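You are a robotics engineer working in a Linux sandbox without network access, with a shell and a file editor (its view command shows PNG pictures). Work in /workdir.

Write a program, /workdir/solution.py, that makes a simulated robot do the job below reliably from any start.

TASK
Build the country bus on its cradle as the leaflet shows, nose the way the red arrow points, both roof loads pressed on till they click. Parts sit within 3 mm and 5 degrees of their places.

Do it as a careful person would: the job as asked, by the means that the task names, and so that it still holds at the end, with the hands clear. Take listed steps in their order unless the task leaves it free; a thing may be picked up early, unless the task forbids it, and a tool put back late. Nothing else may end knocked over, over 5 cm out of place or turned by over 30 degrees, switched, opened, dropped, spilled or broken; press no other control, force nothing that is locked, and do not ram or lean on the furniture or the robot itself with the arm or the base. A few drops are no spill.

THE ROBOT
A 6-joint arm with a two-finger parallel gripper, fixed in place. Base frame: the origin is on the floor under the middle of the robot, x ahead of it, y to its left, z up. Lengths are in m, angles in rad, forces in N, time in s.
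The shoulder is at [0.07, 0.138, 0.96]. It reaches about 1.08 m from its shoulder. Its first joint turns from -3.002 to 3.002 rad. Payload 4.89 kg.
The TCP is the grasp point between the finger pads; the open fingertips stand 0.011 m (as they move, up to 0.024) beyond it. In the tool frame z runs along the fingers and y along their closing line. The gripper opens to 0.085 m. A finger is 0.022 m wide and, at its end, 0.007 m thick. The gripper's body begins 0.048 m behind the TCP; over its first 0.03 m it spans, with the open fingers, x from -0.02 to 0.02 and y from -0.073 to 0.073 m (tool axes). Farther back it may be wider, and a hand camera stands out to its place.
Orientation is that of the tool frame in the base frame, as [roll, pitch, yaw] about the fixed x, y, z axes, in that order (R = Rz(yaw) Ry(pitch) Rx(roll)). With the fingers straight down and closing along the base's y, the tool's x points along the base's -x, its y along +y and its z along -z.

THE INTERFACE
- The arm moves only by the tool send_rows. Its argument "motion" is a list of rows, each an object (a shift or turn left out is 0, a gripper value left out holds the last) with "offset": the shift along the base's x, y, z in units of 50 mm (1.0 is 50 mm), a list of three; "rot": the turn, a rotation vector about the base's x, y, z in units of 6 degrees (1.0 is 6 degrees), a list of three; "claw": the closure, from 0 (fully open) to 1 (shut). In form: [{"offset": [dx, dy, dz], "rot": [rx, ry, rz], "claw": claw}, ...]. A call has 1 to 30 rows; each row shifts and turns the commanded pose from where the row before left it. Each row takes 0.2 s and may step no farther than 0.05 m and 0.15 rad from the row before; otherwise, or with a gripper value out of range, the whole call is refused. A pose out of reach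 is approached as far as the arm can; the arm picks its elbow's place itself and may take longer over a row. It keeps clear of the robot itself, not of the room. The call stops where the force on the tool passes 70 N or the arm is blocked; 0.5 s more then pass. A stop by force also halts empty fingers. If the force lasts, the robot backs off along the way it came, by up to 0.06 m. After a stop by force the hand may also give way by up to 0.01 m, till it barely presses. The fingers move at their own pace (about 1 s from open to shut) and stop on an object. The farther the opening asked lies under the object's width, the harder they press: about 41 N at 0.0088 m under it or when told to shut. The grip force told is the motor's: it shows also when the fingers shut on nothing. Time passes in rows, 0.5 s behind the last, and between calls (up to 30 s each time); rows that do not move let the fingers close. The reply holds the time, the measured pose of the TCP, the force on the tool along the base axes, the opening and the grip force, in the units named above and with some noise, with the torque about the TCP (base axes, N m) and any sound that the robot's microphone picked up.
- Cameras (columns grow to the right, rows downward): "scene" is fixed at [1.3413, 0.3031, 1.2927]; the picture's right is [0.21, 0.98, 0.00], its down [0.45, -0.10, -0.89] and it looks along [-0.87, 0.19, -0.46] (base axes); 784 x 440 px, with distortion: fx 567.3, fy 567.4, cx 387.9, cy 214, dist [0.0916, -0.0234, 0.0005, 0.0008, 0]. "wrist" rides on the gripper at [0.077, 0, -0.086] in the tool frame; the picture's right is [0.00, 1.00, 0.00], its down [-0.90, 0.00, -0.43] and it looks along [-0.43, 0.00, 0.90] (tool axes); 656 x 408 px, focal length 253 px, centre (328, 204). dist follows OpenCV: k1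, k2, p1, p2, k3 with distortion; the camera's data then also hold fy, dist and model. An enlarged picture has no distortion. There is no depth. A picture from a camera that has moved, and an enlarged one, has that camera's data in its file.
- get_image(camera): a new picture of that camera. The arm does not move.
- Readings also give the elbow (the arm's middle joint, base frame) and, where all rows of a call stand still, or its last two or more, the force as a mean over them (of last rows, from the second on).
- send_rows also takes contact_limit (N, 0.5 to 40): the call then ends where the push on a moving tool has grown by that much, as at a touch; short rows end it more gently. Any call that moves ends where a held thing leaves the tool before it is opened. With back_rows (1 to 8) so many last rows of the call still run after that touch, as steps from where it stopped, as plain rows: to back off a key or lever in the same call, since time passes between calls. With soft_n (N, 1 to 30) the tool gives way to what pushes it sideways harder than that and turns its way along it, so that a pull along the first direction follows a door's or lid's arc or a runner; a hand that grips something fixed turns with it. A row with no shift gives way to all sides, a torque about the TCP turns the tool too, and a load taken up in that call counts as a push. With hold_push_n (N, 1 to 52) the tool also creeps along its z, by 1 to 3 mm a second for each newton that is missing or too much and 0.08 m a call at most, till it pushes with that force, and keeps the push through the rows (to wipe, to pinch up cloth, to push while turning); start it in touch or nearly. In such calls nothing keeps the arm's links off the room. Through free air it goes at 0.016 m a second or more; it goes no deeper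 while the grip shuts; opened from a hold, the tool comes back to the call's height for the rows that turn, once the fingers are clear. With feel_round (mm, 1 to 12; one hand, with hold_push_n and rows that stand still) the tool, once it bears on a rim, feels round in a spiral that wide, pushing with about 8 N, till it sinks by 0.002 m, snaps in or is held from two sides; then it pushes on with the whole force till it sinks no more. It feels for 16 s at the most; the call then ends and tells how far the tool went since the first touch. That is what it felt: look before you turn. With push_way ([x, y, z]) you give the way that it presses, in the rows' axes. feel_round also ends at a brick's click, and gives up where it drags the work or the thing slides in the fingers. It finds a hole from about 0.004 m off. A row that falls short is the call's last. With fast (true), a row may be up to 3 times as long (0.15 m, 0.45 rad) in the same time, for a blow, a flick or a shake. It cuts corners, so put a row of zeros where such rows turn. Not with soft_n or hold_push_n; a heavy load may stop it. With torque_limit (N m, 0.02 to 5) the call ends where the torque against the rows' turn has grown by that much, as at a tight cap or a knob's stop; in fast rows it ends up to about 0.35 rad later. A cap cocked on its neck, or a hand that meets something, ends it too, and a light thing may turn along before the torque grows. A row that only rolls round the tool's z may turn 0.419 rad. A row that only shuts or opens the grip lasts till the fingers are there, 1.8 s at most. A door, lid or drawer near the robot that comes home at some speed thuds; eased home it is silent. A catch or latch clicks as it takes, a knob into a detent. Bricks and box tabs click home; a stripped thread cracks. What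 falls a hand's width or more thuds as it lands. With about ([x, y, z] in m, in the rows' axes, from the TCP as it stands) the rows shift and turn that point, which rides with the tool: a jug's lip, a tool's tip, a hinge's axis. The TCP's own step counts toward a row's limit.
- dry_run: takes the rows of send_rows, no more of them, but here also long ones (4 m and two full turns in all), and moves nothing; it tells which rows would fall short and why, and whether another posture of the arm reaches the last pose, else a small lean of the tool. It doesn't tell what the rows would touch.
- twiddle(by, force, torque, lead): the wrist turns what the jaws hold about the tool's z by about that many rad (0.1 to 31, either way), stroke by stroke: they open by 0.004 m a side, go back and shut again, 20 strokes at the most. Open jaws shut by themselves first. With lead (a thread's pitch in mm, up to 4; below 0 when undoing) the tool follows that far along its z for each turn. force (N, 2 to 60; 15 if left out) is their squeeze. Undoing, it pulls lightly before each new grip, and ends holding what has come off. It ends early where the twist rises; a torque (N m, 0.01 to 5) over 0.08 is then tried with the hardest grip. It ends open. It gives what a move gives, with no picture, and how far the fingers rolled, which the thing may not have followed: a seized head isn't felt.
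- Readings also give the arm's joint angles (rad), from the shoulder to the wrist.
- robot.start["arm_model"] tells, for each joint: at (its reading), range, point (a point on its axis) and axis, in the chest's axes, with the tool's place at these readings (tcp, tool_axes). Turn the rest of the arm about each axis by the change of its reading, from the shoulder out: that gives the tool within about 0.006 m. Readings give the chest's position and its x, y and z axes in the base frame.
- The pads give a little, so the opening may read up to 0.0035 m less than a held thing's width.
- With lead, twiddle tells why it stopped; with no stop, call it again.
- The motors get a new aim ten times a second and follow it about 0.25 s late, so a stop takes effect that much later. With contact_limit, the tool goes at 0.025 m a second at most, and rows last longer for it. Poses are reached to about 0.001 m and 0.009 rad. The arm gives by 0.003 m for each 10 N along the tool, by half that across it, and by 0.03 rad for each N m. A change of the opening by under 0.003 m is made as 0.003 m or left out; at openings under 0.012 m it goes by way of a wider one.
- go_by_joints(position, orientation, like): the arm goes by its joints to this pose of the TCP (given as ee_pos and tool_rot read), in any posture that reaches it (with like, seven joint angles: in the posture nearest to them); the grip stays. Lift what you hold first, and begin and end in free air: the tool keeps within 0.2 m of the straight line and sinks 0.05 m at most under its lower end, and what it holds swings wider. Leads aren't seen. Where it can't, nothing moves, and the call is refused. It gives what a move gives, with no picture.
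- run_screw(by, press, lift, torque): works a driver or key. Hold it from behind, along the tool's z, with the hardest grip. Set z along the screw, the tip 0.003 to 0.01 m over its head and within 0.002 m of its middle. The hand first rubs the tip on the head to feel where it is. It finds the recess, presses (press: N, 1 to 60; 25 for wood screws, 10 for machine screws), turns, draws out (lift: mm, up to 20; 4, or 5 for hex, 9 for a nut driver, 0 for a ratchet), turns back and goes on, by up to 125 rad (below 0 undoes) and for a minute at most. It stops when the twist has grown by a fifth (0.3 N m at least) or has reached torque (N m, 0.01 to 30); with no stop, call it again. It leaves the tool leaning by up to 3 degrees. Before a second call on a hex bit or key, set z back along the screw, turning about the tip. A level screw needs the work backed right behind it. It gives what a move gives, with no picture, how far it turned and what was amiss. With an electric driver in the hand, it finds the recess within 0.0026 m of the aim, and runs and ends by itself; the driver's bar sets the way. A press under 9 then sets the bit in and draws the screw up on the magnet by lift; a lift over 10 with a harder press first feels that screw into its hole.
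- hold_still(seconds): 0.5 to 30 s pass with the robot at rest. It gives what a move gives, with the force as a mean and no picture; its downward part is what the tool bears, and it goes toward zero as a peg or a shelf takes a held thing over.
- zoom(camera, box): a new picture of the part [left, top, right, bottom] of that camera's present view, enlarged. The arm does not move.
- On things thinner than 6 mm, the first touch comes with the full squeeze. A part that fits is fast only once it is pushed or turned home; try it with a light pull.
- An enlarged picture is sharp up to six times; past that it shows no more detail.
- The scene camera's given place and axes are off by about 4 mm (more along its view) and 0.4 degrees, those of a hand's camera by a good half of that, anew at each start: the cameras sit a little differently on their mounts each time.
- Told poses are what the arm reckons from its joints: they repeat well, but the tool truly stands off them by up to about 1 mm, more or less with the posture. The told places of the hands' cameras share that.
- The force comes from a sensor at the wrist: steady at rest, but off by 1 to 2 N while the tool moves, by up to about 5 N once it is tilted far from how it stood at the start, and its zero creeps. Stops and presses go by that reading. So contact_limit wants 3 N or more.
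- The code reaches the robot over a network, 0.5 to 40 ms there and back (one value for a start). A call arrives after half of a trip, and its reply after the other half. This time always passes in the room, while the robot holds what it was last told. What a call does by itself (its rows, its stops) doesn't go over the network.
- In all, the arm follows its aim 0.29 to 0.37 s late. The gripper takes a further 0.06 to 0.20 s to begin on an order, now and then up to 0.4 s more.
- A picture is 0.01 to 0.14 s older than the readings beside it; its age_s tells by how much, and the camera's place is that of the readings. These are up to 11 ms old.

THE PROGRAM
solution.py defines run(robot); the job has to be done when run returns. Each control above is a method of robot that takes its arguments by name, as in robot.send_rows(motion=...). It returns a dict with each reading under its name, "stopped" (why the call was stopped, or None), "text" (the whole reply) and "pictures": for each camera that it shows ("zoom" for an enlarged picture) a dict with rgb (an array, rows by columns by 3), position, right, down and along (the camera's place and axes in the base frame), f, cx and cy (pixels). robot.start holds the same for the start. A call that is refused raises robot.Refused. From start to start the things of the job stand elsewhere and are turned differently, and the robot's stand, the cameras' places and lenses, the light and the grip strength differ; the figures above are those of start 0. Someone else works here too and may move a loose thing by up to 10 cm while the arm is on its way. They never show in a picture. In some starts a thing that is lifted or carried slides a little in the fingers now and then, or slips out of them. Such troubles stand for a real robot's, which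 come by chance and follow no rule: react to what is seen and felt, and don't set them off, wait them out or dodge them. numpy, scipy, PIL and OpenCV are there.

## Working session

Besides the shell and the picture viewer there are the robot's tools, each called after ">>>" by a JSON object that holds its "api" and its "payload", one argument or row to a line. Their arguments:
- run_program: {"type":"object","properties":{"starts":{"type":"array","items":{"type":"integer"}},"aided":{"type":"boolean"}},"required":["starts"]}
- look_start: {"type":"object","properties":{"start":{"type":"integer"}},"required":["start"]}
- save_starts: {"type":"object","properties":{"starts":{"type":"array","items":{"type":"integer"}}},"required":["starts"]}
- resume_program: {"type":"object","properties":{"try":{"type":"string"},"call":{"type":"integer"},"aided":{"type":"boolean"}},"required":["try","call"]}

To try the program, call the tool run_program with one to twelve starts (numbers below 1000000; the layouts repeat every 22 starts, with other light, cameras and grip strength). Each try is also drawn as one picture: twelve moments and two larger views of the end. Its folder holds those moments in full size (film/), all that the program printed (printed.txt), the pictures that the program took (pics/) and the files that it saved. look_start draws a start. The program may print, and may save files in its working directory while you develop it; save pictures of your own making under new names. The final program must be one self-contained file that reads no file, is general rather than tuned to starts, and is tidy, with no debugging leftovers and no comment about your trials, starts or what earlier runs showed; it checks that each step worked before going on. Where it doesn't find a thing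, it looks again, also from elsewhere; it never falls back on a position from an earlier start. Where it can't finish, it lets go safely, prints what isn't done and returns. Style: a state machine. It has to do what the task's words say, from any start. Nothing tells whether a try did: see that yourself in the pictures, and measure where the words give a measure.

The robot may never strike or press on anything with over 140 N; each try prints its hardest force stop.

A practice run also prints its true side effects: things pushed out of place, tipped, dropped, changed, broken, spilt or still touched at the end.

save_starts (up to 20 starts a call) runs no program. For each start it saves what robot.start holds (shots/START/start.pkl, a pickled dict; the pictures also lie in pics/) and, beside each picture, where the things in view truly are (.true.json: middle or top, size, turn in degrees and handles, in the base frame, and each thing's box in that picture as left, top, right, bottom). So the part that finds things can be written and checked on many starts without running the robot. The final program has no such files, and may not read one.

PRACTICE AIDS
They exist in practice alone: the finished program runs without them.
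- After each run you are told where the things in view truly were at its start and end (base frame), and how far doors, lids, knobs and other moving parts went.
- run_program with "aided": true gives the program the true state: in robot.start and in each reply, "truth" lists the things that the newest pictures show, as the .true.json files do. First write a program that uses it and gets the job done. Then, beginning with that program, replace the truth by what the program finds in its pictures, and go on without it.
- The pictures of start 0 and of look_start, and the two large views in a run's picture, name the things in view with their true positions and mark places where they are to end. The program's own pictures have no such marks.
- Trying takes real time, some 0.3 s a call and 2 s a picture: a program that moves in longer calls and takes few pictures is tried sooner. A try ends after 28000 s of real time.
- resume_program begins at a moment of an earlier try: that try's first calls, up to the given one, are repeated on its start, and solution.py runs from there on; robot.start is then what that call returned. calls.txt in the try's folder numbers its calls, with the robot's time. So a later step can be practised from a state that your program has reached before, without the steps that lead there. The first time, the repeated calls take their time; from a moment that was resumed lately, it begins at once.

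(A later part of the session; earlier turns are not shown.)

View /workdir/runs/013_start21/film.png

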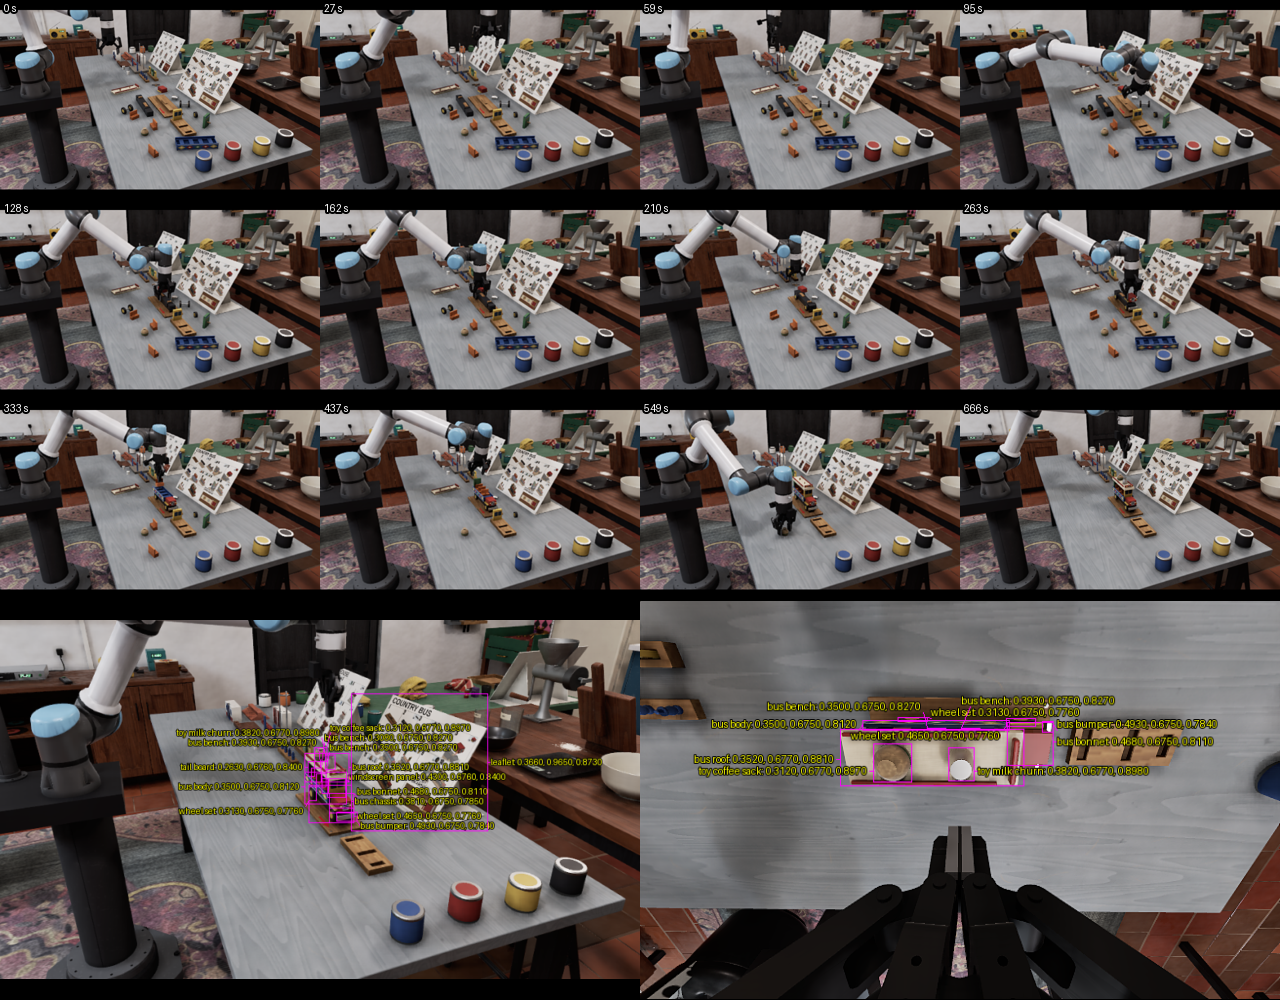

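```bash
cd /workdir; grep -v "NEW KEYS {'[0-9]" runs/013_start21/printed.txt | sed 's/stopped in row \([0-9]*\): the force on the tool changed by as much as was aske/touch r\1/' | cut -c1-190 | grep -v -e '-> plan' -e '-> align' -e 'is in place' -e 'release' | head -150
```

```text
[   2.0 #1] NEW KEYS {"joints allow a turn about the tool's z of": [1.745, -4.189]}
[   2.0 #2] NEW KEYS {'taken': ''}
[  30.1 #19]   mount [-0.99  1.39 -3.62  0.15  0.15 -0.13] cradle [380.43 674.92 740.42] 0.03
[  30.1 #19] locate  -> survey cpu 10.1 
[  99.7 #94]   mount [-0.51 -0.75 -2.37 -0.03  0.14 -0.11] cradle [380.69 674.85 739.56] -0.02
[  99.7 #94] survey  -> find cpu 15.5 cradle:0.85 rack:0.63 chassis:0.72 body:0.69 bench:0.96 bench:0.72 bench:0.92 tail board:0.81 spare wheel:0.91 sack:0.77 roof:0.69 windscreen:0.55 wheel
[ 102.3 #97]   inspect chassis True q 0.75 [354.83 559.31 757.9 ] z-axis [-0. -0.  1.] 1
[ 102.3 #97] plan chassis -> pick cpu 0.3 w35 c0.0+0.0+0.0 lean 0>0 open 49 seat=True
[ 112.1 #102] pick chassis -> carry cpu 0.2 opening 34.7 of 35.0
[ 121.2 #107]   measure q 0.66 in hand [ 0.77  0.22 -0.02  0.19 -0.15 -0.12] slip [ 0.2   0.22  0.05  0.01 -0.04  0.01]
[ 124.2 #111]   measure q 0.66 in hand [ 0.78  0.37  0.16  0.29  0.15 -0.1 ] slip [ 0.23  0.27 -0.31  0.   -0.05  0.01]
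[ 124.2 #111] align chassis -> insert cpu 0.3 
[ 126.1 #112] NEW KEYS {'stopped in row 6': "the force on the tool changed by as much as was asked; the commanded pose now lies on the row's line, as far along as the tool got"}
[ 126.1 #112]    stop: touch r6 F [ 0.5 -0.4 -0.6] w 0.0347 []
[ 129.2 #116]   measure q 0.69 in hand  slip [ 0.32  0.22  0.03  0.   -0.07  0.02]
[ 129.2 #116] verify chassis -> find cpu 0.1 [ 0.35 -0.25  0.4  -0.09  0.22  0.17] q 0.69
[ 134.4 #119]   inspect wheel set True q 0.78 [436.28 778.71 759.67] z-axis [ 0.9  -0.43  0.  ] 1
[ 134.4 #119] plan wheel set -> pick cpu 0.4 w58 c0.0+0.0+0.0 lean 0>0 open 72 seat=True
[ 144.1 #124] pick wheel set -> carry cpu 0.1 opening 58.0 of 58.0
[ 153.9 #129]   measure q 0.71 in hand [ 0.93  0.2   0.44  0.01 -0.   -0.07] slip [ 0.31  0.25  0.02 -0.02 -0.01 -0.01]
[ 156.9 #133]   measure q 0.70 in hand [ 0.81  0.32  0.43 -0.01 -0.   -0.05] slip [ 0.37  0.28 -0.1  -0.03 -0.02 -0.01]
[ 156.9 #133] align wheel set -> insert cpu 0.3 
[ 165.1 #138]   measure q 0.80 in hand  slip [ 0.39  0.37 -0.05 -0.06 -0.04 -0.  ]
[ 165.1 #138] verify wheel set -> find cpu 0.1 [ 0.09  0.2  -0.07  0.02  0.   -0.04] q 0.80
[ 168.7 #141]   inspect wheel set True q 0.79 [375.86 454.29 760.08] z-axis [-0.91 -0.41  0.  ] 1
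[ 168.7 #141] plan wheel set -> pick cpu 0.1 w58 c0.0+0.0+0.0 lean 0>0 open 72 seat=True
[ 178.1 #146] pick wheel set -> carry cpu 0.2 opening 58.0 of 58.0
[ 185.8 #150]   measure q 0.74 in hand [ 0.63 -0.53  0.78 -0.05 -0.03  0.09] slip [ 0.76  0.27 -0.49 -0.01  0.03  0.  ]
[ 189.1 #154]   measure q 0.71 in hand [ 0.5  -0.44  0.69 -0.09 -0.02  0.07] slip [ 0.62  0.29 -0.4  -0.01  0.02  0.01]
[ 189.1 #154] align wheel set -> insert cpu 0.4 
[ 194.0 #155] NEW KEYS {'stopped in row 21': "the force on the tool changed by as much as was asked; the commanded pose now lies on the row's line, as far along as the tool got"}
[ 194.0 #155]    stop: stopped in row 21: the force on the tool changed by as much as was ask F [0.6 0.4 0.2] w 0.058 []
[ 197.2 #159]   measure q 0.84 in hand  slip [ 0.63  0.25 -0.43 -0.01  0.04  0.02]
[ 197.2 #159] verify wheel set -> find cpu 0.2 [-0.23  0.64  0.16  0.09  0.    0.28] q 0.84
[ 202.5 #162]   inspect bumper True q 0.81 [ 70.73 743.11 746.31] z-axis [ 0. -0.  1.] 1
[ 202.5 #162] plan bumper -> pick cpu 0.5 w56 c0.5+0.1+0.2 lean 0>0 open 70 seat=True
[ 214.2 #168] pick bumper -> carry cpu 0.2 opening 56.1 of 56.0
[ 224.1 #173]   measure q 0.65 in hand [ 0.69 -0.45  0.25 -0.09  1.77  0.09] slip [ 0.52  0.4  -0.48 -0.01 -0.02  0.02]
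[ 228.1 #177]   measure q 0.79 in hand [ 0.33 -0.37  0.74 -0.06  1.32  0.03] slip [ 0.71  0.3  -0.84  0.   -0.03 -0.  ]
[ 229.5 #180]   measure q 0.74 in hand [ 0.3  -0.38  0.55 -0.08  1.4   0.  ] slip [ 0.62  0.29 -0.59  0.   -0.03 -0.01]
[ 229.5 #180] align bumper -> insert cpu 0.5 
[ 235.7 #185]   measure q 0.54 in hand  slip [ 0.96  0.41 -0.56 -0.02  0.01  0.03]
[ 235.7 #185] verify bumper -> find cpu 0.2 [ 0.32  0.53 -1.81  0.11  1.19  0.01] q 0.54
[ 240.3 #188]   inspect bonnet True q 0.92 [176.21 748.3  753.26] z-axis [-0.  0.  1.] 1
[ 240.3 #188] plan bonnet -> pick cpu 0.2 w40 c0.0+0.0+0.0 lean 0>0 open 54 seat=True
[ 253.2 #194] pick bonnet -> carry cpu 0.1 opening 40.0 of 40.0
[ 261.3 #198]   measure q 0.81 in hand [ 0.4  -0.53 -0.04  0.08 -0.48 -0.11] slip [ 0.51  0.16 -0.1  -0.   -0.05  0.02]
[ 264.3 #202]   measure q 0.81 in hand [ 0.28 -0.43 -0.17  0.21 -0.56 -0.04] slip [ 0.27  0.24 -0.28  0.02 -0.05 -0.  ]
[ 264.3 #202] align bonnet -> insert cpu 0.4 
[ 266.1 #203] NEW KEYS {'stopped in row 5': "the force on the tool changed by as much as was asked; the commanded pose now lies on the row's line, as far along as the tool got"}
[ 266.1 #203]    stop: touch r5 F [ 1.   0.  -0.7] w 0.04 []
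[ 270.7 #208]   measure q 0.77 in hand  slip [ 0.29  0.22 -0.29  0.04 -0.01  0.06]
[ 270.7 #208] verify bonnet -> find cpu 0.2 [-0.11  0.25  0.01  0.05 -0.11 -0.12] q 0.77
[ 274.0 #211]   inspect body True q 0.69 [785.43 653.6  755.08] z-axis [-0.01  0.    1.  ] 1
[ 274.0 #211] plan body -> pick cpu 0.4 w58 c0.0+0.3+0.2 lean 20>20 open 72 seat=True
[ 289.5 #217] pick body -> carry cpu 0.2 opening 58.0 of 58.0
[ 303.1 #222]   measure q 0.52 in hand [-0.28  0.72  0.19 -0.15  0.16  0.04] slip [-0.14  0.2  -0.04 -0.02  0.01 -0.01]
[ 307.2 #226]   measure q 0.51 in hand [-0.57  0.86  0.29 -0.23  0.07 -0.1 ] slip [-0.31  0.07  0.03 -0.02  0.    0.07]
[ 307.2 #226] align body -> insert cpu 0.5 
[ 309.3 #227] NEW KEYS {'stopped in row 7': "the force on the tool changed by as much as was asked; the commanded pose now lies on the row's line, as far along as the tool got"}
[ 309.3 #227]    stop: touch r7 F [ 0.2 -1.2 -1.1] w 0.058 []
[ 312.5 #231]   measure q 0.57 in hand  slip [-0.23  0.25 -0.29 -0.01 -0.05  0.04]
[ 312.5 #231] verify body -> find cpu 0.2 [ 0.2   0.47 -0.13 -0.15 -0.09  0.08] q 0.57
[ 316.4 #234]   inspect bench True q 0.97 [454.62 472.12 760.75] z-axis [ 0. -0.  1.] 1
[ 316.4 #234] plan bench -> pick cpu 0.2 w6 c0.2+0.0+0.0 lean 0>0 open 20 seat=True
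[ 325.8 #239] pick bench -> carry cpu 0.1 opening 5.9 of 5.6
[ 331.8 #243]   measure q 0.87 in hand [ 0.04  0.05  0.03 -0.25 -0.25  0.11] slip [-0.1   0.64 -0.49 -0.11  0.03 -0.03]
[ 334.8 #247]   measure q 0.86 in hand [-0.24  0.14  0.08 -0.38 -0.15  0.15] slip [ 0.06  0.65 -0.42 -0.12  0.   -0.03]
[ 334.8 #247] align bench -> insert cpu 0.5 
[ 338.1 #248] NEW KEYS {'stopped in row 13': "the force on the tool changed by as much as was asked; the commanded pose now lies on the row's line, as far along as the tool got"}
[ 338.1 #248]    stop: stopped in row 13: the force on the tool changed by as much as was ask F [ 0.1 -1.2  0.5] w 0.0059 []
[ 341.2 #252]   measure q 0.85 in hand  slip [ 0.38  0.68 -0.29 -0.14  0.07 -0.07]
[ 341.2 #252] verify bench -> find cpu 0.2 [-0.39 -0.3   0.09  0.06  0.23  0.45] q 0.85
[ 345.9 #255]   inspect bench True q 0.96 [581.88 531.89 760.95] z-axis [-0. -0.  1.] 1
[ 345.9 #255] plan bench -> pick cpu 0.1 w6 c0.2+0.0+0.0 lean 0>0 open 20 seat=True
[ 354.8 #260] pick bench -> carry cpu 0.1 opening 5.9 of 5.6
[ 360.8 #264]   measure q 0.89 in hand [ 0.   -0.13 -0.1  -0.25 -0.09 -0.06] slip [ 0.29  0.61 -0.39 -0.12  0.03 -0.09]
[ 363.9 #268]   measure q 0.92 in hand [-0.17  0.08 -0.11 -0.3  -0.22 -0.02] slip [ 0.42  0.48 -0.36 -0.15  0.02 -0.06]
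[ 363.9 #268] align bench -> insert cpu 0.6 
[ 366.8 #269] NEW KEYS {'stopped in row 10': "the force on the tool changed by as much as was asked; the commanded pose now lies on the row's line, as far along as the tool got"}
[ 366.8 #269]    stop: stopped in row 10: the force on the tool changed by as much as was ask F [ 0.6 -0.4 -0.4] w 0.0059 []
[ 372.3 #274]   measure q 0.84 in hand  slip [-0.13  0.41 -0.51 -0.16 -0.01 -0.04]
[ 372.3 #274] verify bench -> find cpu 0.3 [-0.16 -0.25  0.25  0.16  0.25 -0.5 ] q 0.84
[ 378.3 #277]   inspect bench True q 0.94 [772.2  459.49 760.83] z-axis [-0.  0.  1.] 1
[ 378.3 #277] plan bench -> pick cpu 0.1 w6 c0.2+0.0+0.0 lean 0>0 open 20 seat=True
[ 384.8 #282] pick bench -> carry cpu 0.1 opening 5.9 of 5.6
[ 392.0 #286]   measure q 0.42 in hand [ 0.45  0.06 -0.2  -0.05 -0.04  0.04] slip [-0.25 -0.12 -0.65  0.02 -0.01  0.07]
[ 395.3 #290]   measure q 0.91 in hand [ 0.47  0.16  0.41 -0.01 -0.05 -0.01] slip [-0.46 -0.12 -0.63 -0.   -0.01  0.04]
[ 395.3 #290] align bench -> insert cpu 0.8 
[ 402.2 #295]   measure q 0.84 in hand  slip [-0.34 -0.03 -0.51  0.02 -0.02  0.05]
[ 402.2 #295] verify bench -> find cpu 0.4 [ 0.58  0.08 -0.26  0.24 -0.31  0.15] q 0.84
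[ 406.5 #298]   inspect tail board True q 0.92 [671.75 782.45 774.44] z-axis [-0.  0.  1.] 1
[ 406.5 #298] plan tail board -> pick cpu 0.3 w46 c0.0+0.5+0.2 lean 20>20 open 60 seat=True
[ 417.5 #303] pick tail board -> carry cpu 0.2 opening 45.9 of 46.0
[ 426.9 #308]   measure q 0.84 in hand [ 0.22 -0.53  0.93 -0.05  0.4  -0.1 ] slip [-0.32  0.07 -0.39  0.02 -0.06 -0.03]
[ 429.9 #312]   measure q 0.84 in hand [-0.07 -0.62  0.72  0.03  0.46 -0.14] slip [-0.3   0.01 -0.06  0.02 -0.02 -0.02]
[ 429.9 #312] align tail board -> insert cpu 0.4 
[ 436.6 #317]   measure q 0.82 in hand  slip [-0.29 -0.08  0.09  0.05 -0.01 -0.01]
[ 436.6 #317] verify tail board -> find cpu 0.2 [-0.19 -0.17 -0.33  0.3  -0.29 -0.03] q 0.82
[ 443.4 #323]   inspect windscreen True q 0.93 [573.51 664.77 779.74] z-axis [-0.01 -0.    1.  ] 2
[ 443.4 #323] plan windscreen -> pick cpu 0.3 w46 c0.0+0.0+0.0 lean 0>0 open 60 seat=True
[ 450.9 #328] pick windscreen -> carry cpu 0.2 opening 45.9 of 46.0
[ 455.4 #332]   measure q 0.93 in hand [-0.2  -0.7   0.05 -0.27  0.01 -0.08] slip [ 0.06  0.19  0.06  0.04 -0.08  0.04]
[ 458.6 #336]   measure q 0.94 in hand [-0.19 -0.43 -0.03 -0.21 -0.03 -0.07] slip [-0.01 -0.07  0.18  0.03 -0.04  0.04]
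[ 458.6 #336] align windscreen -> insert cpu 0.8 
[ 462.0 #337] NEW KEYS {'stopped in row 12': "the force on the tool changed by as much as was asked; the commanded pose now lies on the row's line, as far along as the tool got"}
[ 462.0 #337]    stop: stopped in row 12: the force on the tool changed by as much as was ask F [ 0.8  0.  -0.6] w 0.0459 []
[ 464.8 #341]   measure q 0.86 in hand  slip [-0.15  0.29  0.4   0.03 -0.04  0.04]
[ 464.8 #341] verify windscreen -> find cpu 0.3 [ 0.28  0.04  0.47  0.19 -0.29 -0.1 ] q 0.86
[ 469.7 #344]   inspect spare wheel True q 0.92 [564.18 777.31 756.03] z-axis [ 0.99 -0.1  -0.  ] 1
[ 469.7 #344] plan spare wheel -> pick cpu 1.4 w32 c0.7+0.2+0.8 lean 20>20 open 46 seat=True
[ 477.8 #349] pick spare wheel -> carry cpu 0.2 opening 30.7 of 31.8
[ 485.0 #353]   measure q 0.88 in hand [-0.01 -0.41  0.45 -0.01 -0.36 -0.04] slip [-0.05 -0.35 -0.52 -0.01 -0.03  0.01]
[ 489.5 #357]   measure q 0.79 in hand [ 0.02 -0.8   0.32 -0.02 -0.37 -0.05] slip [ 0.09 -0.14 -0.39  0.03 -0.01  0.02]
[ 489.5 #357] align spare wheel -> insert cpu 0.9 
[ 496.4 #362]   measure q 0.45 in hand  slip [-0.55 -0.35 -0.51 -0.01 -0.1   0.03]
[ 496.4 #362] verify spare wheel -> find cpu 0.4 [-0.48  0.03 -0.3   0.01  0.03 -0.12] q 0.45
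[ 500.7 #365]   inspect roof True q 0.88 [ 77.   524.82 753.45] z-axis [-0. -0.  1.] 1
[ 500.7 #365] plan roof -> pick cpu 0.5 w58 c0.5+0.2+0.0 lean 0>0 open 72 seat=True
[ 510.8 #370] pick roof -> carry cpu 0.2 opening 58.0 of 58.0
[ 523.0 #375]   measure q 0.80 in hand [-0.28  0.02  0.41  0.03 -0.2   0.11] slip [-0.22  0.34  0.06  0.02  0.01  0.  ]
[ 526.2 #379]   measure q 0.79 in hand [ 0.01 -0.04  0.21  0.03 -0.27  0.06] slip [-0.09  0.3   0.07  0.    0.    0.  ]
[ 526.2 #379] align roof -> insert cpu 0.8 
[ 531.7 #384]   measure q 0.89 in hand  slip [-0.13  0.49  0.18  0.03  0.01  0.  ]
[ 531.7 #384] verify roof -> find cpu 0.5 [ 0.21  0.26 -0.31  0.11 -0.11 -0.01] q 0.89
[ 537.0 #387]   inspect sack True q 0.81 [619.19 473.24 757.14] z-axis [0. 0. 1.] 1
[ 537.0 #387] plan sack -> pick cpu 2.1 w36 c0.2+0.0+0.0 lean 0>0 open 50 seat=True
[ 551.0 #392] pick sack -> carry cpu 0.2 opening 34.7 of 36.0
[ 558.6 #396]   measure q 0.69 in hand [ 1.19 -0.44  0.06 -0.   -0.13  0.  ] slip [-0.81  0.21  0.07 -0.02  0.01  0.07]
[ 561.9 #400]   measure q 0.68 in hand [ 1.25 -0.48 -0.09  0.11 -0.1  -0.  ] slip [-0.54  0.3   0.23  0.01  0.01  0.04]
[ 561.9 #400] align sack -> insert cpu 0.8 
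[ 564.5 #401] NEW KEYS {'stopped in row 8': "the force on the tool changed by as much as was asked; the commanded pose now lies on the row's line, as far along as the tool got"}
[ 564.5 #401]    stop: touch r8 F [ 1.  -0.6  0.1] w 0.0335 []
[ 573.2 #406]    stop: stopped in row 10: the force on the tool changed by as much as was ask F [0.8 0.1 1.1] w 0.0 []
[ 574.7 #407] NEW KEYS {'heard': 'snap'}
[ 574.7 #407]    stop: touch r5 F [ 1.1 -0.2  0.7] w 0.0 ['heard: snap']
[ 576.1 #408] NEW KEYS {'stopped in row 4': "the force on the tool changed by as much as was asked; the commanded pose now lies on the row's line, as far along as the tool got"}
[ 576.1 #408]    stop: touch r4 F [1.3 0.3 0.8] w 0.0 []
[ 577.5 #409]    stop: touch r4 F [ 1.7 -0.2  1.5] w 0.0 []
[ 578.9 #410]    stop: touch r5 F [1.4 0.1 2.2] w 0.0 []
[ 580.4 #411]    stop: touch r5 F [ 1.  -0.6  1.4] w 0.0 []
[ 581.8 #412]    stop: touch r5 F [ 0.5 -0.5  1.4] w 0.0 []
[ 583.2 #413]    stop: touch r5 F [ 1.3 -0.6  1.1] w 0.0 []
[ 584.7 #414]    stop: touch r5 F [ 1.1 -0.3  1.8] w 0.0 []
[ 586.1 #415]    stop: touch r5 F [ 0.8 -0.1  1.6] w 0.0 []
[ 587.7 #416]    stop: touch r5 F [1.3 0.3 0.2] w 0.0 []
[ 589.1 #417]    stop: touch r4 F [1.  0.2 1.1] w 0.0 []
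[ 590.5 #418]    stop: touch r5 F [0.3 0.  1.7] w 0.0 []
[ 592.2 #419] press sack -> verify cpu 0.1 [-0.54 -0.26  0.8  -0.38  0.2   0.  ] F [ 0.95 -0.19 -0.7 ]
[ 592.2 #421]   measure q 0.82 in hand  slip [-1.14 -0.92  0.76  0.16  0.03  0.13]
```

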